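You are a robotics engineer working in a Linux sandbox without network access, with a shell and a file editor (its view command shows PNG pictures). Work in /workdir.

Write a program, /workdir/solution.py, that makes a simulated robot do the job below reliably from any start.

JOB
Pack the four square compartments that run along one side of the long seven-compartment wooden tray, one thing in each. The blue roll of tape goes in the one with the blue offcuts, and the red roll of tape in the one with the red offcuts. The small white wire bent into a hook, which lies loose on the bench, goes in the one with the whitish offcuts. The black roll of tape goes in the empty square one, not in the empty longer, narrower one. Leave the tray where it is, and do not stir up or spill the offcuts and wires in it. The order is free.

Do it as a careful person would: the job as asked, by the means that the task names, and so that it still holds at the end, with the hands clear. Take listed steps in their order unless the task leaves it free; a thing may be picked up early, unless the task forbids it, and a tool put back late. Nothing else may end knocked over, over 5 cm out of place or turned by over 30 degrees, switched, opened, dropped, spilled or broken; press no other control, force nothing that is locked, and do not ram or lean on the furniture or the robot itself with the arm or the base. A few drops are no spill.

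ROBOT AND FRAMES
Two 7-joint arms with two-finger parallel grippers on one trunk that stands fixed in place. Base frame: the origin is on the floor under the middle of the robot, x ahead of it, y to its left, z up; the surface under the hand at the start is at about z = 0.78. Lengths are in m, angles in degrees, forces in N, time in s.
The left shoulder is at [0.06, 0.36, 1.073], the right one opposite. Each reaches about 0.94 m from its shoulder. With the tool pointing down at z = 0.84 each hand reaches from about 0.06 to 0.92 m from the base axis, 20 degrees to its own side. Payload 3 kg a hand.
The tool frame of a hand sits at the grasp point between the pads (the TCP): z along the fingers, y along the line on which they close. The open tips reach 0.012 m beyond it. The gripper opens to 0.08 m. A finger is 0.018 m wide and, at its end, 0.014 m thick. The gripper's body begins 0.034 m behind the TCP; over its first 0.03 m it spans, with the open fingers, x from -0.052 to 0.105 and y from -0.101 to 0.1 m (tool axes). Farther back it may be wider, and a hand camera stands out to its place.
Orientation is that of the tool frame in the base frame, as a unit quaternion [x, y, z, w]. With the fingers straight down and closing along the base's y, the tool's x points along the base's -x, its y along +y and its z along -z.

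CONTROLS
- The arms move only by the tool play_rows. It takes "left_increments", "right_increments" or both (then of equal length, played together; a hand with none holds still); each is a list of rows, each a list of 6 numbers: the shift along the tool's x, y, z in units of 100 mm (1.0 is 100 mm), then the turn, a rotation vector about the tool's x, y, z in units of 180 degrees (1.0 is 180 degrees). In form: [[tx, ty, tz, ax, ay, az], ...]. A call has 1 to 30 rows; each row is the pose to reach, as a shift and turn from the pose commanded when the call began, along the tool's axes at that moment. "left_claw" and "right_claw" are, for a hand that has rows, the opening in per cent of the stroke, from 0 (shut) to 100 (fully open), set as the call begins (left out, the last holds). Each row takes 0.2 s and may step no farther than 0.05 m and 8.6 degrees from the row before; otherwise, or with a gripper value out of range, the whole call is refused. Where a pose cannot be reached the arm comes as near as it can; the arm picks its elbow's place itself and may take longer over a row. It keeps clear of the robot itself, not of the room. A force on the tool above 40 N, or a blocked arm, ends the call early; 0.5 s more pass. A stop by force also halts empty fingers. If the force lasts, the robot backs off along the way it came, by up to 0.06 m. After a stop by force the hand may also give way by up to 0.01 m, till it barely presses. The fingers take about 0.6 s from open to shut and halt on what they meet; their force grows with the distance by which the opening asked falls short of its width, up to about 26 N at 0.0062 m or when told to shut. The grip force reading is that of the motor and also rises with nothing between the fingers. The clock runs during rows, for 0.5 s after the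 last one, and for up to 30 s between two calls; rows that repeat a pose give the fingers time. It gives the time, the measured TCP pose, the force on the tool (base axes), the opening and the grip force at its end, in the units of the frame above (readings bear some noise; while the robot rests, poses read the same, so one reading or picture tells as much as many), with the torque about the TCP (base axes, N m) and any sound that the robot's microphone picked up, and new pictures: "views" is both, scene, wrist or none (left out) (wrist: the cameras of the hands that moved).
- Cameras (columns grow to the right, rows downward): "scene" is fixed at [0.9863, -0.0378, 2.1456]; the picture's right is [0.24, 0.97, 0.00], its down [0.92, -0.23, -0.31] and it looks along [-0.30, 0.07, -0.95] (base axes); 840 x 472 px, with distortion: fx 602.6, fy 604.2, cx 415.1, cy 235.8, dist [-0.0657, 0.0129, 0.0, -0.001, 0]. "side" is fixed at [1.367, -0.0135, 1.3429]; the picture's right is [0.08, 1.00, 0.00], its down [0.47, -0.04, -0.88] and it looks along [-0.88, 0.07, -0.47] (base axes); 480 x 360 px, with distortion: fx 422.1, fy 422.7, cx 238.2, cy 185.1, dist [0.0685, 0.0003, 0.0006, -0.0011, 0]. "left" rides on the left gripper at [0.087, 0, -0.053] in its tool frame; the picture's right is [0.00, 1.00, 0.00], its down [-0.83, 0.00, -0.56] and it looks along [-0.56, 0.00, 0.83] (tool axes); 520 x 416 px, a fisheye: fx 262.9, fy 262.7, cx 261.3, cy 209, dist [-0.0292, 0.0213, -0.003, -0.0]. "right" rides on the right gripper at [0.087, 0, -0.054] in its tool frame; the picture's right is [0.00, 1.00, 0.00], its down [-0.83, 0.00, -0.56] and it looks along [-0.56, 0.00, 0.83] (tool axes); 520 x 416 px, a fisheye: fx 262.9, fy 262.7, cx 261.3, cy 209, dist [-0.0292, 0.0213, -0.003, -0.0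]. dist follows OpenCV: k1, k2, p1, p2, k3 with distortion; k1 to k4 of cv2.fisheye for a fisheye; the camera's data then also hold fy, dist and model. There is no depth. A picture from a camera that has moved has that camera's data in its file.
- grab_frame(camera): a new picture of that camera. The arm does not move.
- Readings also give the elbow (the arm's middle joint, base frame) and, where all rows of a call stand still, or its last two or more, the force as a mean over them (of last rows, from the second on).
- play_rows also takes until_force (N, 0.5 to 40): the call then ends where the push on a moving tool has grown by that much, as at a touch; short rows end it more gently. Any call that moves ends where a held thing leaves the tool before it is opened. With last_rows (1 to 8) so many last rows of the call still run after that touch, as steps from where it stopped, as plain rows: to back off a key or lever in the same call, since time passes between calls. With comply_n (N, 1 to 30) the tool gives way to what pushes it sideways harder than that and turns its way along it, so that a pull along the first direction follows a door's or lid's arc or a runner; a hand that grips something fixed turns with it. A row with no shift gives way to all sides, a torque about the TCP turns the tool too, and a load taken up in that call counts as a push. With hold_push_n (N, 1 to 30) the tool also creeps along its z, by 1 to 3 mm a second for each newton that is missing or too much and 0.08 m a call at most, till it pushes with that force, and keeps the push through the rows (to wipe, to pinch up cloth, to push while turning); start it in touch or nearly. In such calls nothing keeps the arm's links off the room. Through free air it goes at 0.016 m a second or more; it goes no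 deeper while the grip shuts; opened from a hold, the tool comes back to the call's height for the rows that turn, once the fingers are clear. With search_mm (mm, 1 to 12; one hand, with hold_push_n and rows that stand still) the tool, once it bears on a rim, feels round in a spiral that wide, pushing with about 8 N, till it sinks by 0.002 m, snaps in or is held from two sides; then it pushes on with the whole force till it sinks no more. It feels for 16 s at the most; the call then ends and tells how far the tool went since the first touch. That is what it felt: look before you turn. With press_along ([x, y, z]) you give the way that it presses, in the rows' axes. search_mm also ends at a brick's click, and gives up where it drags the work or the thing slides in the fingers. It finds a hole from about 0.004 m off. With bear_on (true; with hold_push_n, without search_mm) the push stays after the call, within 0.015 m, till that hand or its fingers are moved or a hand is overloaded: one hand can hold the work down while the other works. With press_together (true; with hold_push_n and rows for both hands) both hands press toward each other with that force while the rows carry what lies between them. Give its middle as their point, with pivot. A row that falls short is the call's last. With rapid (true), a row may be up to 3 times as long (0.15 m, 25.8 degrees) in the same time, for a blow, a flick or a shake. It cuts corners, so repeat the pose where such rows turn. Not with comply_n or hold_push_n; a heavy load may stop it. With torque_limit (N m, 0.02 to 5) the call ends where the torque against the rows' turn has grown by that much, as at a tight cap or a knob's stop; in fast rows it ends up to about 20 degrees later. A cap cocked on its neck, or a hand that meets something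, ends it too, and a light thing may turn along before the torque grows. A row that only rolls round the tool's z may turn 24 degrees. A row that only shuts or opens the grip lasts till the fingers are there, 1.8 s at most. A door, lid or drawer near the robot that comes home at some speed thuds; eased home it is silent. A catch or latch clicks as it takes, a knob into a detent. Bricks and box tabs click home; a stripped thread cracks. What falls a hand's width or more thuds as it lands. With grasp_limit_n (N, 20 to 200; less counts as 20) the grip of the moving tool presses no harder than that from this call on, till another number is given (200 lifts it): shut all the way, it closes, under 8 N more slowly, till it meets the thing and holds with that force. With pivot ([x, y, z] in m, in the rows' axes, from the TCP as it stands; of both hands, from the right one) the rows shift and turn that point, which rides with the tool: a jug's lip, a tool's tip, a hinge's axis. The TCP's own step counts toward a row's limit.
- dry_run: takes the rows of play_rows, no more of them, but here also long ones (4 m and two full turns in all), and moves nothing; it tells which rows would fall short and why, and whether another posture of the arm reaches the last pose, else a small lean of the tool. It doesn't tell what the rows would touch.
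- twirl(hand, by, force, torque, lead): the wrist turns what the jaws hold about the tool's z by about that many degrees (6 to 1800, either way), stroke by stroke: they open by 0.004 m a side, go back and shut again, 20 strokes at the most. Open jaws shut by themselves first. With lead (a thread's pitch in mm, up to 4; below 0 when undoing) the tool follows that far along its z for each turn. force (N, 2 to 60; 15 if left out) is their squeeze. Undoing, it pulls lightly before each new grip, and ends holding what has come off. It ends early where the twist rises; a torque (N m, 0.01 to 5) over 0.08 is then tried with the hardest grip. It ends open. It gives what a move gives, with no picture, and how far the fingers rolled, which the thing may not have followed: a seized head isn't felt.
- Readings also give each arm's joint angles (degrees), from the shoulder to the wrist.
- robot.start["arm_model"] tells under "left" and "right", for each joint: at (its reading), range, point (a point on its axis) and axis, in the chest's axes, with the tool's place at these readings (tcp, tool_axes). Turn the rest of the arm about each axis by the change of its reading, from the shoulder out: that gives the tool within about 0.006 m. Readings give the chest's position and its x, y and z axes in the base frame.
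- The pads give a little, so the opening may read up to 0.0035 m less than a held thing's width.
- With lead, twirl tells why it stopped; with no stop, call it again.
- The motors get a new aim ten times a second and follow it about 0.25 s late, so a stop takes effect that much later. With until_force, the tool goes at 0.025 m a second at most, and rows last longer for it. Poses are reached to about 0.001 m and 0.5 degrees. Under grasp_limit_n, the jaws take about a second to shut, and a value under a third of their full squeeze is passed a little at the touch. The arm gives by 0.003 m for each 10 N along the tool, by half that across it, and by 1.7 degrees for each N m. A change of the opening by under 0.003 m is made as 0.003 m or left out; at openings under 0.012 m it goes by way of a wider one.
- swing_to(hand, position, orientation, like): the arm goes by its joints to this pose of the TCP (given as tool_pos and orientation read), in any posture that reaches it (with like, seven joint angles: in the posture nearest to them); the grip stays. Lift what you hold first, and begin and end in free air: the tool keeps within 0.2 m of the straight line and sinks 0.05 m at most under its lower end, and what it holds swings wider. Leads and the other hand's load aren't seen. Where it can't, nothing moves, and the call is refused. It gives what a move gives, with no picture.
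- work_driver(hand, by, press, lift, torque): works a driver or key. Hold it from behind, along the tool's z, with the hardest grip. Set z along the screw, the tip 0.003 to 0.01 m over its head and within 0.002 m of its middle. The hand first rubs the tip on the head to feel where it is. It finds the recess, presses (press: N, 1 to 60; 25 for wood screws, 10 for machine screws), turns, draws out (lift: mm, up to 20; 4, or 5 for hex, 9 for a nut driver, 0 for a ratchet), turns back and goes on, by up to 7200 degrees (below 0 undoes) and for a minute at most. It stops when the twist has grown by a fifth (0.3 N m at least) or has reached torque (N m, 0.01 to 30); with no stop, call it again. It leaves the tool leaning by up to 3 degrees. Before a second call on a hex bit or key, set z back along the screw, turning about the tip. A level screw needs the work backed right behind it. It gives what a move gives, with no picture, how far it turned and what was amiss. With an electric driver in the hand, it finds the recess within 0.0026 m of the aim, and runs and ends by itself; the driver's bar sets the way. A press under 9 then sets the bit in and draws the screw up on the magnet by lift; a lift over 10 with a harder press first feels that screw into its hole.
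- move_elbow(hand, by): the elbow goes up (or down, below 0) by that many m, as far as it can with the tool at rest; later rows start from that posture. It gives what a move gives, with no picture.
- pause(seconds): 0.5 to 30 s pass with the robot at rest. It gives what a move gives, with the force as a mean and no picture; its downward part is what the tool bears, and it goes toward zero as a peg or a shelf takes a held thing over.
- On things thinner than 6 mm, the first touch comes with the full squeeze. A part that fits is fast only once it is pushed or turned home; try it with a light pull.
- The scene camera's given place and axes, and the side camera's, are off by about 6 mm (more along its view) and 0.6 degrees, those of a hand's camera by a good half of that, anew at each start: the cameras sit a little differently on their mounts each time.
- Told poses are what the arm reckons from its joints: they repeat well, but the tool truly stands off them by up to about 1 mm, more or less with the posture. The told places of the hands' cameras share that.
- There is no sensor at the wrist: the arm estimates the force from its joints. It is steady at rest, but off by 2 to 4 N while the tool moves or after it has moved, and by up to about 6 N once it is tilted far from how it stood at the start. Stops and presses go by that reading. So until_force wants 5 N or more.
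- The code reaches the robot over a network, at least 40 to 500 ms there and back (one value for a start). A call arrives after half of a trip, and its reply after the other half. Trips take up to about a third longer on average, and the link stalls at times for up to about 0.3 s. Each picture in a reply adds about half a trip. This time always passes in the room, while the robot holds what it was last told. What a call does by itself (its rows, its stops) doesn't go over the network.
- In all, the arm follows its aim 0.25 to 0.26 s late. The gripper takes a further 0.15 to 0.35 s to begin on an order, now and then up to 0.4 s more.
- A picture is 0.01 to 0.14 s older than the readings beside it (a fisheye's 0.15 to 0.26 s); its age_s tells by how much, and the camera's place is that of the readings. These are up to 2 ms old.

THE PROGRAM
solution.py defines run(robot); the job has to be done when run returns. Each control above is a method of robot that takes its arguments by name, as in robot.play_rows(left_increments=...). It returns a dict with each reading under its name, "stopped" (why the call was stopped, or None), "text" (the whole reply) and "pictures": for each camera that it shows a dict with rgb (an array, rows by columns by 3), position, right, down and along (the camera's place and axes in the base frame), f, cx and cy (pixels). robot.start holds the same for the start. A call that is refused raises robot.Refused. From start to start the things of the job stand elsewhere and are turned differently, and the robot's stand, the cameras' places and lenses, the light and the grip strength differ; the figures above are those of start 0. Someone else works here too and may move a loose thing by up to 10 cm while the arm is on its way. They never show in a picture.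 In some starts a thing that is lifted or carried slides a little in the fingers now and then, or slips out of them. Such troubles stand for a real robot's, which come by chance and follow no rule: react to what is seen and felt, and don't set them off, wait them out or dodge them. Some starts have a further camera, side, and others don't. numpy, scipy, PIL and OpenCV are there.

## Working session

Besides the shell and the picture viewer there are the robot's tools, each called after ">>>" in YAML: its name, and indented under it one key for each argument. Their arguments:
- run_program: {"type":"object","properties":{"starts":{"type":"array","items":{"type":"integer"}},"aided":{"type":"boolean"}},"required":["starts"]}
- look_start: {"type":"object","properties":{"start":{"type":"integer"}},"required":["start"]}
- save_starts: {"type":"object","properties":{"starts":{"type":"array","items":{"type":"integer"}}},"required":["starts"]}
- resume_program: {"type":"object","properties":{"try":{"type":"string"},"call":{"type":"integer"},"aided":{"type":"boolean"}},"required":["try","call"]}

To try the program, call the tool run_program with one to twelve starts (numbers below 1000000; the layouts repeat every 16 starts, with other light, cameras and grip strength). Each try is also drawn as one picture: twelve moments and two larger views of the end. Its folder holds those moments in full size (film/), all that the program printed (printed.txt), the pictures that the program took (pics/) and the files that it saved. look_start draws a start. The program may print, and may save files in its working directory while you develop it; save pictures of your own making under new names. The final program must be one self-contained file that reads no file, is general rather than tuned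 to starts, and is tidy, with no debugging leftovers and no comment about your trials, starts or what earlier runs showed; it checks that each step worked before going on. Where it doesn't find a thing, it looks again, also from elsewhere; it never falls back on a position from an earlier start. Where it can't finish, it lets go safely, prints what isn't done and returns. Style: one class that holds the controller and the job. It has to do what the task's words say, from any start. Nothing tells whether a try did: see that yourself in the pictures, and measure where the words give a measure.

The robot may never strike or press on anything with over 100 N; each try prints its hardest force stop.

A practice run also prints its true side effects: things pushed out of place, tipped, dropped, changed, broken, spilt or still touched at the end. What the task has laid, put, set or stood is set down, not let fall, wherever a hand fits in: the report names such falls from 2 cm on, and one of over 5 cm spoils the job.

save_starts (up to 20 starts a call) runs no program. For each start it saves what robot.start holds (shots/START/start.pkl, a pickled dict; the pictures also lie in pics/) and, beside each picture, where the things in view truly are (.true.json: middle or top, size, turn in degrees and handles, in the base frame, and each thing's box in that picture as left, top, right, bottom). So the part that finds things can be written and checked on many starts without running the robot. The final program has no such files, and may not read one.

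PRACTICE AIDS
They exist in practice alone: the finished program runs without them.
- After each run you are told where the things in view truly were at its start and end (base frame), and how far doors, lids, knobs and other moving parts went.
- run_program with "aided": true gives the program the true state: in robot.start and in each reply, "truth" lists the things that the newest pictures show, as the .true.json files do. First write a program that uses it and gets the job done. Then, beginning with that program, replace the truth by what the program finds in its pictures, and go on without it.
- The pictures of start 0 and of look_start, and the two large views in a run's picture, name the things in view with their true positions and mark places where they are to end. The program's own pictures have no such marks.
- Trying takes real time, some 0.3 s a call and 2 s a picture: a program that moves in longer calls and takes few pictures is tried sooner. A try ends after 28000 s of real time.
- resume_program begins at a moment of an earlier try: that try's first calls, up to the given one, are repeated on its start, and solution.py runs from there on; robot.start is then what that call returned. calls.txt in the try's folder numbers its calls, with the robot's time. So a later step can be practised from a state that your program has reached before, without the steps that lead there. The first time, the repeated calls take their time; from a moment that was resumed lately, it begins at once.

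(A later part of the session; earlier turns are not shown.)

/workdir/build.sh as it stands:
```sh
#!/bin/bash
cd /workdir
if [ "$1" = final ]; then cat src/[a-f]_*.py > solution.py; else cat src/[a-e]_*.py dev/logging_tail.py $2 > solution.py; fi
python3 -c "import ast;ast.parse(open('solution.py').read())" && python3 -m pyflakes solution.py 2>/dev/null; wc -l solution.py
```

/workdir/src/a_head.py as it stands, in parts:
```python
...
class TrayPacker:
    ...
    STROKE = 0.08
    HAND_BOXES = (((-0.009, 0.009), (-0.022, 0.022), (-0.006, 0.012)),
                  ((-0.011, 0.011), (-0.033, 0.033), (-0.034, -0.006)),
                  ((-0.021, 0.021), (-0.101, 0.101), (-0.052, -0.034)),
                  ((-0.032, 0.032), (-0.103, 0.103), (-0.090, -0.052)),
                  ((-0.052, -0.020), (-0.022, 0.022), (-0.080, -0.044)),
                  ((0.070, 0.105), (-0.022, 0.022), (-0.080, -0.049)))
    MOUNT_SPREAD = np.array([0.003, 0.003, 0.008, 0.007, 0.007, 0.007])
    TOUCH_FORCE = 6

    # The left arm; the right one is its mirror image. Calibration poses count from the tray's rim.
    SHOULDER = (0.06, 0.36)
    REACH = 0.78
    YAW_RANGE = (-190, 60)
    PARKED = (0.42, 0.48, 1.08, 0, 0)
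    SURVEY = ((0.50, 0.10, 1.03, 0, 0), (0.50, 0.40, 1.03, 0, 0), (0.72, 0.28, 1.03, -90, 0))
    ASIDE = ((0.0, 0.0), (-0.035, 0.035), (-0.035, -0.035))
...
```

```bash
cd /workdir && ./build.sh final && md5sum solution.py && cut -c1-200 runs/018_start129/log.txt runs/018_start10/log.txt
```

```text
908 solution.py
ac36105c8f8b890c2c8c21c72ce60b08  solution.py
[  14.4] probe right px [-0.08  0.07] told mm [ 0.  -0.1  0. ] deg 0.012
[  18.5] probe right px [-0.02 -0.19] told mm [0.  0.  0.1] deg 0.023
[  22.5] probe right px [0.04 0.  ] told mm [0.  0.1 0. ] deg 0.011
[  28.2] probe right px [ 0.01 -0.04] told mm [ 0.1  0.  -0.1] deg 0.006
[  33.9] probe right px [-0.01  0.  ] told mm [ 0.  -0.1  0. ] deg 0.007
[  38.4] probe right px [ 0.02 -0.01] told mm [0. 0. 0.] deg 0.008
[  38.4]   fit calibrate -1 [ 0.6799  0.0499  0.8424 -0.1172 -0.0016  0.0017 -0.0079 -0.0021  0.0014 -0.0035] [0.98 1.   1.   0.97 0.98 1.  ]
[  50.4] probe left px [-0.14 -0.18] told mm [0.  0.1 0. ] deg 0.012
[  54.5] probe left px [ 0.12 -0.07] told mm [-0.1  0.   0. ] deg 0.016
[  58.4] probe left px [ 0.11 -0.04] told mm [0. 0. 0.] deg 0.007
[  64.2] probe left px [-0.02  0.06] told mm [0.  0.1 0. ] deg 0.014
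[  69.9] probe left px [-0.03  0.05] told mm [0. 0. 0.] deg 0.007
[  74.0] probe left px [-0.01 -0.01] told mm [0. 0. 0.] deg 0.006
[  74.0]   fit calibrate -1 [ 0.6797  0.0496  0.8426 -0.1079  0.0009 -0.002   0.0006  0.0007  0.0013  0.0015] [0.98 1.   0.98 0.97 1.   1.  ]
[  83.4] probe left px [0.05 0.03] told mm [0. 0. 0.] deg 0.008
[  87.8] probe left px [-0.05 -0.06] told mm [0.  0.1 0. ] deg 0.024
[  91.7] probe left px [ 0.02 -0.08] told mm [ 0.  -0.1  0.1] deg 0.006
[  97.4] probe left px [0.01 0.04] told mm [0. 0. 0.] deg 0.008
[ 103.1] probe left px [0.03 0.08] told mm [0. 0. 0.] deg 0.015
[ 107.2] probe left px [ 0.05 -0.05] told mm [0. 0. 0.] deg 0.012
[ 107.2]   fit calibrate -1 [ 0.6797  0.0496  0.8426 -0.012   0.0006 -0.002   0.0001  0.0005  0.0026  0.0006] [0.99 1.   0.98 0.95 1.   1.  ]
[ 119.7] probe right px [ 0.36 -0.1 ] told mm [ 0.  -0.1  0. ] deg 0.016
[ 124.0] probe right px [ 0.09 -0.11] told mm [0.  0.  0.1] deg 0.012
[ 128.1] probe right px [-0.14  0.04] told mm [0.  0.1 0. ] deg 0.009
[ 133.8] probe right px [0.03 0.01] told mm [ 0.  -0.1  0.1] deg 0.013
[ 139.6] probe right px [0.03 0.05] told mm [0. 0. 0.] deg 0.012
[ 143.7] probe right px [-0.04 -0.12] told mm [ 0.  -0.1 -0.1] deg 0.019
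[ 143.7]   fit calibrate -1 [ 0.6797  0.0498  0.8421 -0.0986 -0.0017  0.0014 -0.0081 -0.003   0.0017 -0.0038] [0.93 1.01 1.   0.99 0.99 1.  ]
[  15.2] probe right px [-0.08 -0.1 ] told mm [-0.1  0.   0.2] deg 0.013
[  19.3] probe right px [-0.07 -0.13] told mm [-0.1  0.   0. ] deg 0.021
[  23.2] probe right px [-0.12 -0.11] told mm [0. 0. 0.] deg 0.011
[  29.0] probe right px [-0.01  0.02] told mm [0. 0. 0.] deg 0.01
[  34.7] probe right px [0.01 0.02] told mm [0. 0. 0.] deg 0.009
[  38.8] probe right px [ 0.01 -0.05] told mm [ 0.   0.  -0.1] deg 0.014
[  38.8]   fit calibrate -1 [ 0.7296 -0.0502  0.8416 -0.0133 -0.0004 -0.0009  0.0009 -0.009   0.0002 -0.0013] [0.98 1.   1.   1.   1.   1.  ]
[  51.7] probe left px [-0.17  0.04] told mm [0.  0.1 0. ] deg 0.013
[  55.8] probe left px [ 0.03 -0.24] told mm [-0.1  0.   0. ] deg 0.013
[  59.8] probe left px [ 0.02 -0.08] told mm [0. 0. 0.] deg 0.011
[  65.5] probe left px [ 0.12 -0.12] told mm [0. 0. 0.] deg 0.011
[  71.2] probe left px [-0.11 -0.19] told mm [0. 0. 0.] deg 0.009
[  75.3] probe left px [-0.02  0.01] told mm [ 0.  -0.1 -0.1] deg 0.007
[  75.3]   fit calibrate -1 [ 0.7297 -0.0513  0.8434  0.1519 -0.0003 -0.0034  0.002  -0.0009  0.0028  0.0002] [0.96 1.   0.98 0.92 1.   1.  ]
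[  84.7] probe left px [ 0.06 -0.03] told mm [0. 0. 0.] deg 0.012
[  88.9] probe left px [-0.02 -0.38] told mm [0. 0. 0.] deg 0.017
[  92.8] probe left px [-0.11  0.06] told mm [0.  0.1 0. ] deg 0.009
[  98.5] probe left px [ 0.02 -0.01] told mm [0.  0.1 0. ] deg 0.012
[ 104.2] probe left px [-0.02  0.06] told mm [0. 0. 0.] deg 0.011
[ 108.4] probe left px [ 0.02 -0.12] told mm [ 0.   0.  -0.1] deg 0.013
[ 108.4]   fit calibrate -1 [ 0.7296 -0.0513  0.8441  0.0648 -0.0003 -0.0029  0.0015 -0.0002  0.0022  0.0015] [0.96 1.   0.97 0.94 1.   1.01]
[ 120.6] probe right px [ 0.09 -0.04] told mm [0.1 0.  0.1] deg 0.01
[ 125.0] probe right px [ 0.17 -0.15] told mm [ 0.  -0.1  0. ] deg 0.022
[ 128.9] probe right px [-0.16  0.05] told mm [0.  0.  0.1] deg 0.007
[ 134.7] probe right px [-0.01  0.02] told mm [0. 0. 0.] deg 0.01
[ 140.4] probe right px [-0.01  0.02] told mm [0. 0. 0.] deg 0.011
[ 144.5] probe right px [-0.11 -0.05] told mm [ 0.  -0.1 -0.1] deg 0.016
[ 144.5]   fit calibrate -1 [ 0.7299 -0.0502  0.8422 -0.1022 -0.0004 -0.0007  0.0009 -0.0086 -0.0002  0.0002] [0.9  1.   1.   1.   0.96 1.  ]
```

```bash
cd /workdir && sed -i 's/hold=2/hold=self.SETTLE_ROWS/' src/*.py && sed -i 's/^    TOUCH_FORCE = 6$/    TOUCH_FORCE = 6\n    SETTLE_ROWS = 4/' src/a_head.py && ./build.sh final && grep -n "SETTLE_ROWS" solution.py && awk 'length>100' solution.py | wc -l && cp solution.py dev/sol_019_final.py && md5sum solution.py
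```

```text
909 solution.py
39:    SETTLE_ROWS = 4
255:        self.travel(hand, pose, hold=self.SETTLE_ROWS, opening=opening)
697:            self.move(hand, np.r_[middle[:2], top[2] + height, grip[3:]], hold=self.SETTLE_ROWS)
802:            self.carry(hand, above, hold=self.SETTLE_ROWS)
0
1ffda96025aa1b62b1467ef702868f33  solution.py
```

>>> run_program:
  starts: [1610,1611,1613,1614,3203,3205,4806,4812,6415,6400,8001,8007]

```text
start 1610: the program ran to its end; ended at 242 s after 123 calls; force stops 0; side effects: none; picture: runs/019_start1610/film.png
truly, at the start (base frame, m): insulating tape middle [0.62, 0.405, 0.789], turned -112.0 degrees; empty square compartment top [0.695, 0.065, 0.784], turned 0.0 degrees; hooked white wire middle [0.536, 0.288, 0.782], turned 159.0 degrees; white offcut compartment top [0.695, -0.015, 0.784], turned 0.0 degrees; insulating tape middle [0.572, -0.037, 0.789], turned 116.0 degrees; red offcut compartment top [0.695, -0.091, 0.784], turned 0.0 degrees; insulating tape middle [0.723, -0.278, 0.789], turned 55.0 degrees; blue offcut compartment top [0.695, -0.167, 0.784], turned 0.0 degrees; blue insulation offcut middle [0.673, -0.168, 0.788], turned 144.0 degrees; blue insulation offcut middle [0.676, -0.173, 0.786], turned 36.0 degrees; blue insulation offcut middle [0.68, -0.163, 0.786], turned -6.0 degrees; blue insulation offcut middle [0.687, -0.173, 0.787], turned 19.0 degrees; blue insulation offcut middle [0.693, -0.163, 0.79], turned 89.0 degrees; blue insulation offcut middle [0.698, -0.195, 0.786], turned 17.0 degrees; blue insulation offcut middle [0.698, -0.164, 0.79], turned 95.0 degrees; short blue wire middle [0.706, -0.162, 0.793], turned 74.0 degrees
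truly, at the end (base frame, m): insulating tape middle [0.694, 0.065, 0.793], turned -115.0 degrees; empty square compartment top [0.695, 0.065, 0.784], turned 0.0 degrees; hooked white wire middle [0.696, -0.025, 0.789], turned 88.0 degrees; white offcut compartment top [0.695, -0.015, 0.784], turned 0.0 degrees; insulating tape middle [0.696, -0.089, 0.805], turned 130.0 degrees; red offcut compartment top [0.695, -0.091, 0.784], turned 0.0 degrees; insulating tape middle [0.692, -0.166, 0.801], turned -23.0 degrees; blue offcut compartment top [0.695, -0.167, 0.784], turned 0.0 degrees
truly, parts that move: tester power switch turns from -7 (shut) to 7 (open) degrees: -7 at the start, -7 to -7 on the way, -7 at the end
All four are packed.

start 1611: the program ran to its end; ended at 258 s after 121 calls; force stops 0; side effects: none; picture: runs/019_start1611/film.png
truly, at the start (base frame, m): insulating tape middle [0.674, 0.324, 0.789], turned -164.0 degrees; empty square compartment top [0.745, 0.115, 0.784], turned 0.0 degrees; hooked white wire middle [0.581, 0.216, 0.782], turned 4.0 degrees; white offcut compartment top [0.745, 0.036, 0.784], turned 0.0 degrees; insulating tape middle [0.568, -0.19, 0.789], turned -158.0 degrees; red offcut compartment top [0.745, -0.041, 0.784], turned 0.0 degrees; insulating tape middle [0.721, -0.311, 0.789], turned -18.0 degrees; blue offcut compartment top [0.745, -0.117, 0.784], turned 0.0 degrees; white insulation offcut middle [0.735, 0.056, 0.789], turned 45.0 degrees; white insulation offcut middle [0.754, 0.068, 0.789], turned 15.0 degrees; white insulation offcut middle [0.754, 0.064, 0.789], turned -175.0 degrees; white insulation offcut middle [0.757, 0.07, 0.786], turned -2.0 degrees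; white insulation offcut middle [0.75, 0.059, 0.787], turned -170.0 degrees; white insulation offcut middle [0.755, 0.055, 0.791], turned 94.0 degrees; white insulation offcut middle [0.758, 0.045, 0.792], turned 59.0 degrees; white insulation offcut middle [0.749, 0.04, 0.789], turned 79.0 degrees
truly, at the end (base frame, m): insulating tape middle [0.744, 0.115, 0.793], turned -161.0 degrees; empty square compartment top [0.745, 0.115, 0.784], turned 0.0 degrees; hooked white wire middle [0.761, 0.033, 0.789], turned 22.0 degrees; white offcut compartment top [0.745, 0.036, 0.784], turned 0.0 degrees; insulating tape middle [0.747, -0.04, 0.805], turned -158.0 degrees; red offcut compartment top [0.745, -0.041, 0.784], turned 0.0 degrees; insulating tape middle [0.742, -0.117, 0.8], turned -24.0 degrees; blue offcut compartment top [0.745, -0.117, 0.784], turned 0.0 degrees
red roll: it is not lying where it was just seen
All four are packed.

start 1613: the program ran to its end; ended at 239 s after 116 calls; force stops 0; side effects: none; picture: runs/019_start1613/film.png
truly, at the start (base frame, m): insulating tape middle [0.634, 0.454, 0.789], turned -177.0 degrees; empty square compartment top [0.645, 0.115, 0.784], turned 0.0 degrees; hooked white wire middle [0.498, 0.178, 0.782], turned -18.0 degrees; white offcut compartment top [0.645, 0.036, 0.784], turned 0.0 degrees; insulating tape middle [0.539, 0.104, 0.789], turned 91.0 degrees; red offcut compartment top [0.645, -0.041, 0.784], turned 0.0 degrees; insulating tape middle [0.606, -0.464, 0.789], turned -135.0 degrees; blue offcut compartment top [0.645, -0.117, 0.784], turned 0.0 degrees; short blue wire middle [0.656, -0.112, 0.793], turned 74.0 degrees; red insulation offcut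 middle [0.658, -0.054, 0.793], turned 96.0 degrees; short white wire middle [0.647, -0.024, 0.795], turned 34.0 degrees; short blue wire middle [0.69, -0.013, 0.818], turned 90.0 degrees; short white wire middle [0.725, -0.016, 0.833], turned 28.0 degrees; short blue wire middle [0.711, -0.003, 0.828], turned 66.0 degrees; short blue wire middle [0.704, 0.003, 0.823], turned 85.0 degrees; short blue wire middle [0.711, 0.008, 0.83], turned 120.0 degrees
truly, at the end (base frame, m): insulating tape middle [0.643, 0.116, 0.793], turned -179.0 degrees; empty square compartment top [0.645, 0.115, 0.784], turned 0.0 degrees; hooked white wire middle [0.646, 0.043, 0.792], turned -86.0 degrees; white offcut compartment top [0.645, 0.036, 0.784], turned 0.0 degrees; insulating tape middle [0.645, -0.04, 0.805], turned 89.0 degrees; red offcut compartment top [0.645, -0.041, 0.784], turned 0.0 degrees; insulating tape middle [0.641, -0.115, 0.801], turned -141.0 degrees; blue offcut compartment top [0.645, -0.117, 0.784], turned 0.0 degrees; tall blue housing middle [0.765, 0.535, 0.812], turned -104.0 degrees
truly, parts that move: pliers handle turns from 0 (shut) to 30 (open) degrees: 0 at the start, 0 to 0 on the way, 0 at the end; tester power switch turns from -7 (shut) to 7 (open) degrees: -7 at the start, -7 to -7 on the way, -7 at the end
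All four are packed.

start 1614: the program ran to its end; ended at 252 s after 115 calls; force stops 0; side effects: none; picture: runs/019_start1614/film.png
truly, at the start (base frame, m): insulating tape middle [0.552, 0.362, 0.789], turned 20.0 degrees; empty square compartment top [0.695, 0.115, 0.784], turned 0.0 degrees; hooked white wire middle [0.595, 0.139, 0.782], turned 72.0 degrees; white offcut compartment top [0.695, 0.036, 0.784], turned 0.0 degrees; insulating tape middle [0.541, -0.2, 0.789], turned 107.0 degrees; red offcut compartment top [0.695, -0.041, 0.784], turned 0.0 degrees; insulating tape middle [0.696, -0.377, 0.789], turned 40.0 degrees; blue offcut compartment top [0.695, -0.117, 0.784], turned 0.0 degrees; blue insulation offcut middle [0.705, -0.149, 0.786], turned 15.0 degrees; blue insulation offcut middle [0.698, -0.145, 0.786], turned 17.0 degrees; blue insulation offcut middle [0.673, -0.118, 0.788], turned 144.0 degrees; blue insulation offcut middle [0.676, -0.123, 0.786], turned 36.0 degrees; short blue wire middle [0.706, -0.112, 0.793], turned 74.0 degrees; blue insulation offcut middle [0.706, -0.127, 0.786], turned 73.0 degrees; blue insulation offcut middle [0.698, -0.113, 0.79], turned 95.0 degrees; blue insulation offcut middle [0.72, -0.122, 0.79], turned 10.0 degrees
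truly, at the end (base frame, m): insulating tape middle [0.695, 0.115, 0.793], turned 22.0 degrees; empty square compartment top [0.695, 0.115, 0.784], turned 0.0 degrees; hooked white wire middle [0.712, 0.034, 0.789], turned 25.0 degrees; white offcut compartment top [0.695, 0.036, 0.784], turned 0.0 degrees; insulating tape middle [0.696, -0.04, 0.805], turned 108.0 degrees; red offcut compartment top [0.695, -0.041, 0.784], turned 0.0 degrees; insulating tape middle [0.69, -0.115, 0.8], turned 32.0 degrees; blue offcut compartment top [0.695, -0.117, 0.784], turned 0.0 degrees
truly, parts that move: pliers handle turns from 0 (shut) to 30 (open) degrees: 0 at the start, 0 to 0 on the way, 0 at the end
All four are packed.

start 3203: the program ran to its end; ended at 249 s after 128 calls; force stops 0; side effects: none; picture: runs/019_start3203/film.png
truly, at the start (base frame, m): insulating tape middle [0.746, 0.243, 0.789], turned -141.0 degrees; empty square compartment top [0.745, 0.065, 0.784], turned 0.0 degrees; hooked white wire middle [0.65, 0.036, 0.782], turned -179.0 degrees; white offcut compartment top [0.745, -0.015, 0.784], turned 0.0 degrees; insulating tape middle [0.575, -0.137, 0.789], turned 160.0 degrees; red offcut compartment top [0.745, -0.091, 0.784], turned 0.0 degrees; insulating tape middle [0.639, -0.272, 0.789], turned 137.0 degrees; blue offcut compartment top [0.745, -0.167, 0.784], turned 0.0 degrees; blue insulation offcut middle [0.748, -0.195, 0.786], turned 17.0 degrees; blue insulation offcut middle [0.755, -0.199, 0.786], turned 15.0 degrees; blue insulation offcut middle [0.723, -0.168, 0.788], turned 144.0 degrees; blue insulation offcut middle [0.734, -0.18, 0.786], turned 0.0 degrees; blue insulation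 offcut middle [0.726, -0.173, 0.786], turned 36.0 degrees; blue insulation offcut middle [0.73, -0.163, 0.786], turned -6.0 degrees; blue insulation offcut middle [0.743, -0.163, 0.79], turned 89.0 degrees; short blue wire middle [0.756, -0.162, 0.793], turned 74.0 degrees
truly, at the end (base frame, m): insulating tape middle [0.745, 0.065, 0.793], turned -142.0 degrees; empty square compartment top [0.745, 0.065, 0.784], turned 0.0 degrees; hooked white wire middle [0.745, -0.024, 0.789], turned 90.0 degrees; white offcut compartment top [0.745, -0.015, 0.784], turned 0.0 degrees; insulating tape middle [0.745, -0.089, 0.805], turned 153.0 degrees; red offcut compartment top [0.745, -0.091, 0.784], turned 0.0 degrees; insulating tape middle [0.741, -0.166, 0.801], turned 132.0 degrees; blue offcut compartment top [0.745, -0.167, 0.784], turned 0.0 degrees
All four are packed.

start 3205: the program ran to its end; ended at 259 s after 129 calls; force stops 0; side effects: none; picture: runs/019_start3205/film.png
truly, at the start (base frame, m): insulating tape middle [0.534, 0.404, 0.789], turned -160.0 degrees; empty square compartment top [0.645, 0.065, 0.784], turned 0.0 degrees; hooked white wire middle [0.566, -0.028, 0.782], turned 174.0 degrees; white offcut compartment top [0.645, -0.014, 0.784], turned 0.0 degrees; insulating tape middle [0.479, -0.27, 0.789], turned 135.0 degrees; red offcut compartment top [0.645, -0.091, 0.784], turned 0.0 degrees; insulating tape middle [0.633, -0.341, 0.789], turned 84.0 degrees; blue offcut compartment top [0.645, -0.167, 0.784], turned 0.0 degrees; short blue wire middle [0.695, -0.017, 0.82], turned 99.0 degrees; short blue wire middle [0.708, -0.026, 0.829], turned 142.0 degrees; short green wire middle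 [0.707, -0.015, 0.823], turned 104.0 degrees; short blue wire middle [0.703, -0.02, 0.823], turned 69.0 degrees; white insulation offcut middle [0.655, 0.005, 0.791], turned 94.0 degrees; blue insulation offcut middle [0.623, -0.168, 0.788], turned 144.0 degrees; blue insulation offcut middle [0.626, -0.173, 0.786], turned 36.0 degrees; blue insulation offcut middle [0.648, -0.195, 0.786], turned 17.0 degrees
truly, at the end (base frame, m): insulating tape middle [0.645, 0.065, 0.793], turned -159.0 degrees; empty square compartment top [0.645, 0.065, 0.784], turned 0.0 degrees; hooked white wire middle [0.645, -0.025, 0.789], turned 91.0 degrees; white offcut compartment top [0.645, -0.014, 0.784], turned 0.0 degrees; insulating tape middle [0.646, -0.089, 0.805], turned 132.0 degrees; red offcut compartment top [0.645, -0.091, 0.784], turned 0.0 degrees; insulating tape middle [0.643, -0.167, 0.802], turned 88.0 degrees; blue offcut compartment top [0.645, -0.167, 0.784], turned 0.0 degrees; tall blue housing middle [0.765, 0.485, 0.812], turned -104.0 degrees; short red wire middle [0.745, -0.416, 0.782], turned -116.0 degrees
truly, parts that move: tester power switch turns from -7 (shut) to 7 (open) degrees: -7 at the start, -7 to -7 on the way, -7 at the end
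All four are packed.

start 4806: the program ran to its end; ended at 272 s after 140 calls; force stops 0; side effects: none; picture: runs/019_start4806/film.png
truly, at the start (base frame, m): insulating tape middle [0.66, 0.208, 0.789], turned -85.0 degrees; empty square compartment top [0.695, 0.115, 0.784], turned 0.0 degrees; hooked white wire middle [0.617, 0.119, 0.782], turned 107.0 degrees; white offcut compartment top [0.695, 0.035, 0.784], turned 0.0 degrees; insulating tape middle [0.734, -0.262, 0.789], turned -145.0 degrees; red offcut compartment top [0.695, -0.041, 0.784], turned 0.0 degrees; insulating tape middle [0.565, -0.19, 0.789], turned -15.0 degrees; blue offcut compartment top [0.695, -0.117, 0.784], turned 0.0 degrees; blue insulation offcut middle [0.673, -0.118, 0.788], turned 144.0 degrees; blue insulation offcut middle [0.676, -0.123, 0.786], turned 36.0 degrees; blue insulation offcut middle [0.684, -0.13, 0.786], turned 0.0 degrees; blue insulation offcut middle [0.687, -0.123, 0.787], turned 19.0 degrees; blue insulation offcut middle [0.698, -0.145, 0.786], turned 17.0 degrees; blue insulation offcut middle [0.68, -0.113, 0.786], turned -6.0 degrees; blue insulation offcut middle [0.705, -0.149, 0.786], turned 15.0 degrees; blue insulation offcut middle [0.693, -0.113, 0.79], turned 89.0 degrees
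truly, at the end (base frame, m): insulating tape middle [0.695, 0.115, 0.793], turned -38.0 degrees; empty square compartment top [0.695, 0.115, 0.784], turned 0.0 degrees; hooked white wire middle [0.695, 0.025, 0.789], turned 89.0 degrees; white offcut compartment top [0.695, 0.035, 0.784], turned 0.0 degrees; insulating tape middle [0.695, -0.039, 0.805], turned 149.0 degrees; red offcut compartment top [0.695, -0.041, 0.784], turned 0.0 degrees; insulating tape middle [0.692, -0.116, 0.8], turned 159.0 degrees; blue offcut compartment top [0.695, -0.117, 0.784], turned 0.0 degrees
blue roll: it is not lying where it was just seen
blue roll: it is not lying where it was just seen
All four are packed.

start 4812: the program ran to its end; ended at 269 s after 126 calls; force stops 0; side effects: none; picture: runs/019_start4812/film.png
truly, at the start (base frame, m): insulating tape middle [0.518, 0.34, 0.789], turned 48.0 degrees; empty square compartment top [0.645, 0.115, 0.784], turned 0.0 degrees; hooked white wire middle [0.556, -0.029, 0.782], turned 40.0 degrees; white offcut compartment top [0.645, 0.035, 0.784], turned 0.0 degrees; insulating tape middle [0.474, -0.151, 0.789], turned -20.0 degrees; red offcut compartment top [0.645, -0.041, 0.784], turned 0.0 degrees; insulating tape middle [0.619, -0.294, 0.789], turned -168.0 degrees; blue offcut compartment top [0.645, -0.117, 0.784], turned 0.0 degrees; blue insulation offcut middle [0.623, -0.118, 0.788], turned 144.0 degrees; blue insulation offcut middle [0.648, -0.145, 0.786], turned 17.0 degrees; blue insulation offcut middle [0.626, -0.123, 0.786], turned 36.0 degrees; blue insulation offcut middle [0.655, -0.149, 0.786], turned 15.0 degrees; blue insulation offcut middle [0.637, -0.123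, 0.787], turned 19.0 degrees; blue insulation offcut middle [0.63, -0.113, 0.786], turned -6.0 degrees; blue insulation offcut middle [0.643, -0.113, 0.79], turned 89.0 degrees; short blue wire middle [0.656, -0.112, 0.793], turned 74.0 degrees
truly, at the end (base frame, m): insulating tape middle [0.644, 0.115, 0.793], turned 49.0 degrees; empty square compartment top [0.645, 0.115, 0.784], turned 0.0 degrees; hooked white wire middle [0.66, 0.033, 0.787], turned 36.0 degrees; white offcut compartment top [0.645, 0.035, 0.784], turned 0.0 degrees; insulating tape middle [0.646, -0.04, 0.805], turned -23.0 degrees; red offcut compartment top [0.645, -0.041, 0.784], turned 0.0 degrees; insulating tape middle [0.644, -0.116, 0.802], turned -171.0 degrees; blue offcut compartment top [0.645, -0.117, 0.784], turned 0.0 degrees; tall blue housing middle [0.765, 0.535, 0.812], turned -104.0 degrees
All four are packed.

start 6415: the program ran to its end; ended at 240 s after 124 calls; force stops 0; side effects: none; picture: runs/019_start6415/film.png
truly, at the start (base frame, m): insulating tape middle [0.697, 0.257, 0.789], turned -128.0 degrees; empty square compartment top [0.695, 0.115, 0.784], turned 0.0 degrees; hooked white wire middle [0.604, 0.087, 0.782], turned 4.0 degrees; white offcut compartment top [0.695, 0.036, 0.784], turned 0.0 degrees; insulating tape middle [0.593, -0.153, 0.789], turned -54.0 degrees; red offcut compartment top [0.695, -0.041, 0.784], turned 0.0 degrees; insulating tape middle [0.584, -0.317, 0.789], turned 170.0 degrees; blue offcut compartment top [0.695, -0.117, 0.784], turned 0.0 degrees; short blue wire middle [0.745, 0.033, 0.82], turned 99.0 degrees; short blue wire middle [0.753, 0.03, 0.823], turned 69.0 degrees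; short blue wire middle [0.758, 0.024, 0.829], turned 142.0 degrees; white insulation offcut middle [0.699, 0.04, 0.789], turned 79.0 degrees; blue insulation offcut middle [0.698, -0.113, 0.79], turned 95.0 degrees; short blue wire middle [0.706, -0.112, 0.793], turned 74.0 degrees; white insulation offcut middle [0.715, 0.046, 0.789], turned 73.0 degrees; short red wire middle [0.774, 0.045, 0.821], turned 43.0 degrees
truly, at the end (base frame, m): insulating tape middle [0.694, 0.115, 0.793], turned -66.0 degrees; empty square compartment top [0.695, 0.115, 0.784], turned 0.0 degrees; hooked white wire middle [0.712, 0.034, 0.789], turned 22.0 degrees; white offcut compartment top [0.695, 0.036, 0.784], turned 0.0 degrees; insulating tape middle [0.696, -0.041, 0.805], turned -56.0 degrees; red offcut compartment top [0.695, -0.041, 0.784], turned 0.0 degrees; insulating tape middle [0.693, -0.117, 0.801], turned 169.0 degrees; blue offcut compartment top [0.695, -0.117, 0.784], turned 0.0 degrees
truly, parts that move: pliers handle turns from 0 (shut) to 30 (open) degrees: 0 at the start, 0 to 0 on the way, 0 at the end
All four are packed.

start 6400: the program ran to its end; ended at 266 s after 114 calls; force stops 0; side effects: none; picture: runs/019_start6400/film.png
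truly, at the start (base frame, m): insulating tape middle [0.583, 0.424, 0.789], turned 52.0 degrees; empty square compartment top [0.695, 0.115, 0.784], turned 0.0 degrees; hooked white wire middle [0.517, 0.122, 0.782], turned -17.0 degrees; white offcut compartment top [0.695, 0.035, 0.784], turned 0.0 degrees; insulating tape middle [0.725, -0.242, 0.789], turned -175.0 degrees; red offcut compartment top [0.695, -0.041, 0.784], turned 0.0 degrees; insulating tape middle [0.539, -0.334, 0.789], turned -169.0 degrees; blue offcut compartment top [0.695, -0.117, 0.784], turned 0.0 degrees; blue insulation offcut middle [0.673, -0.118, 0.788], turned 144.0 degrees; blue insulation offcut middle [0.676, -0.123, 0.786], turned 36.0 degrees; blue insulation offcut middle [0.684, -0.13, 0.786], turned 0.0 degrees; blue insulation offcut middle [0.698, -0.145, 0.786], turned 17.0 degrees; blue insulation offcut middle [0.687, -0.123, 0.787], turned 19.0 degrees; blue insulation offcut middle [0.705, -0.149, 0.786], turned 15.0 degrees; blue insulation offcut middle [0.68, -0.113, 0.786], turned -6.0 degrees; blue insulation offcut middle [0.693, -0.113, 0.79], turned 89.0 degrees
truly, at the end (base frame, m): insulating tape middle [0.695, 0.116, 0.793], turned 55.0 degrees; empty square compartment top [0.695, 0.115, 0.784], turned 0.0 degrees; hooked white wire middle [0.695, 0.042, 0.792], turned -86.0 degrees; white offcut compartment top [0.695, 0.035, 0.784], turned 0.0 degrees; insulating tape middle [0.696, -0.039, 0.805], turned 109.0 degrees; red offcut compartment top [0.695, -0.041, 0.784], turned 0.0 degrees; insulating tape middle [0.69, -0.116, 0.801], turned -174.0 degrees; blue offcut compartment top [0.695, -0.117, 0.784], turned 0.0 degrees
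truly, parts that move: tester power switch turns from -7 (shut) to 7 (open) degrees: -7 at the start, -7 to -7 on the way, -7 at the end
All four are packed.

start 8001: the program ran to its end; ended at 234 s after 120 calls; force stops 0; side effects: none; picture: runs/019_start8001/film.png
truly, at the start (base frame, m): insulating tape middle [0.655, 0.399, 0.789], turned 162.0 degrees; empty square compartment top [0.645, 0.165, 0.784], turned 0.0 degrees; hooked white wire middle [0.501, 0.255, 0.782], turned -8.0 degrees; white offcut compartment top [0.645, 0.085, 0.784], turned 0.0 degrees; insulating tape middle [0.492, -0.107, 0.789], turned 101.0 degrees; red offcut compartment top [0.645, 0.009, 0.784], turned 0.0 degrees; insulating tape middle [0.51, -0.328, 0.789], turned -149.0 degrees; blue offcut compartment top [0.645, -0.067, 0.784], turned 0.0 degrees; short blue wire middle [0.656, -0.062, 0.793], turned 74.0 degrees; red insulation offcut middle [0.647, 0.002, 0.792], turned 60.0 degrees; red insulation offcut middle [0.658, -0.005, 0.793], turned 96.0 degrees; short white wire middle [0.647, 0.026, 0.795], turned 34.0 degrees; red insulation offcut middle [0.647, 0.034, 0.794], turned 21.0 degrees; short blue wire middle [0.69, 0.037, 0.818], turned 90.0 degrees; red insulation offcut middle [0.64, 0.042, 0.788], turned 4.0 degrees; short white wire middle [0.725, 0.034, 0.833], turned 28.0 degrees
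truly, at the end (base frame, m): insulating tape middle [0.645, 0.165, 0.793], turned 161.0 degrees; empty square compartment top [0.645, 0.165, 0.784], turned 0.0 degrees; hooked white wire middle [0.662, 0.083, 0.789], turned 21.0 degrees; white offcut compartment top [0.645, 0.085, 0.784], turned 0.0 degrees; insulating tape middle [0.646, 0.01, 0.805], turned 99.0 degrees; red offcut compartment top [0.645, 0.009, 0.784], turned 0.0 degrees; insulating tape middle [0.644, -0.068, 0.801], turned -164.0 degrees; blue offcut compartment top [0.645, -0.067, 0.784], turned 0.0 degrees
truly, parts that move: pliers handle turns from 0 (shut) to 30 (open) degrees: 0 at the start, 0 to 0 on the way, 0 at the end
black roll: it is not lying where it was just seen
All four are packed.

start 8007: the program ran to its end; ended at 224 s after 120 calls; force stops 0; side effects: none; picture: runs/019_start8007/film.png
truly, at the start (base frame, m): insulating tape middle [0.502, 0.309, 0.789], turned -178.0 degrees; empty square compartment top [0.695, 0.115, 0.784], turned 0.0 degrees; hooked white wire middle [0.517, 0.104, 0.782], turned -162.0 degrees; white offcut compartment top [0.695, 0.036, 0.784], turned 0.0 degrees; insulating tape middle [0.53, 0.03, 0.789], turned 119.0 degrees; red offcut compartment top [0.695, -0.041, 0.784], turned 0.0 degrees; insulating tape middle [0.573, -0.435, 0.789], turned 128.0 degrees; blue offcut compartment top [0.695, -0.117, 0.784], turned 0.0 degrees; short blue wire middle [0.706, -0.112, 0.793], turned 74.0 degrees; short red wire middle [0.795, -0.366, 0.782], turned -116.0 degrees; red insulation offcut middle [0.708, -0.054, 0.793], turned 96.0 degrees; red insulation offcut middle [0.697, -0.048, 0.792],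 turned 60.0 degrees; short white wire middle [0.697, -0.024, 0.795], turned 34.0 degrees; red insulation offcut middle [0.697, -0.016, 0.794], turned 21.0 degrees; short blue wire middle [0.753, 0.03, 0.823], turned 69.0 degrees; short blue wire middle [0.758, 0.024, 0.829], turned 142.0 degrees
truly, at the end (base frame, m): insulating tape middle [0.695, 0.114, 0.793], turned 173.0 degrees; empty square compartment top [0.695, 0.115, 0.784], turned 0.0 degrees; hooked white wire middle [0.678, 0.035, 0.787], turned -159.0 degrees; white offcut compartment top [0.695, 0.036, 0.784], turned 0.0 degrees; insulating tape middle [0.696, -0.04, 0.805], turned 128.0 degrees; red offcut compartment top [0.695, -0.041, 0.784], turned 0.0 degrees; insulating tape middle [0.69, -0.116, 0.8], turned 122.0 degrees; blue offcut compartment top [0.695, -0.117, 0.784], turned 0.0 degrees
truly, parts that move: pliers handle turns from 0 (shut) to 30 (open) degrees: 0 at the start, 0 to 0 on the way, 0 at the end
All four are packed.
```

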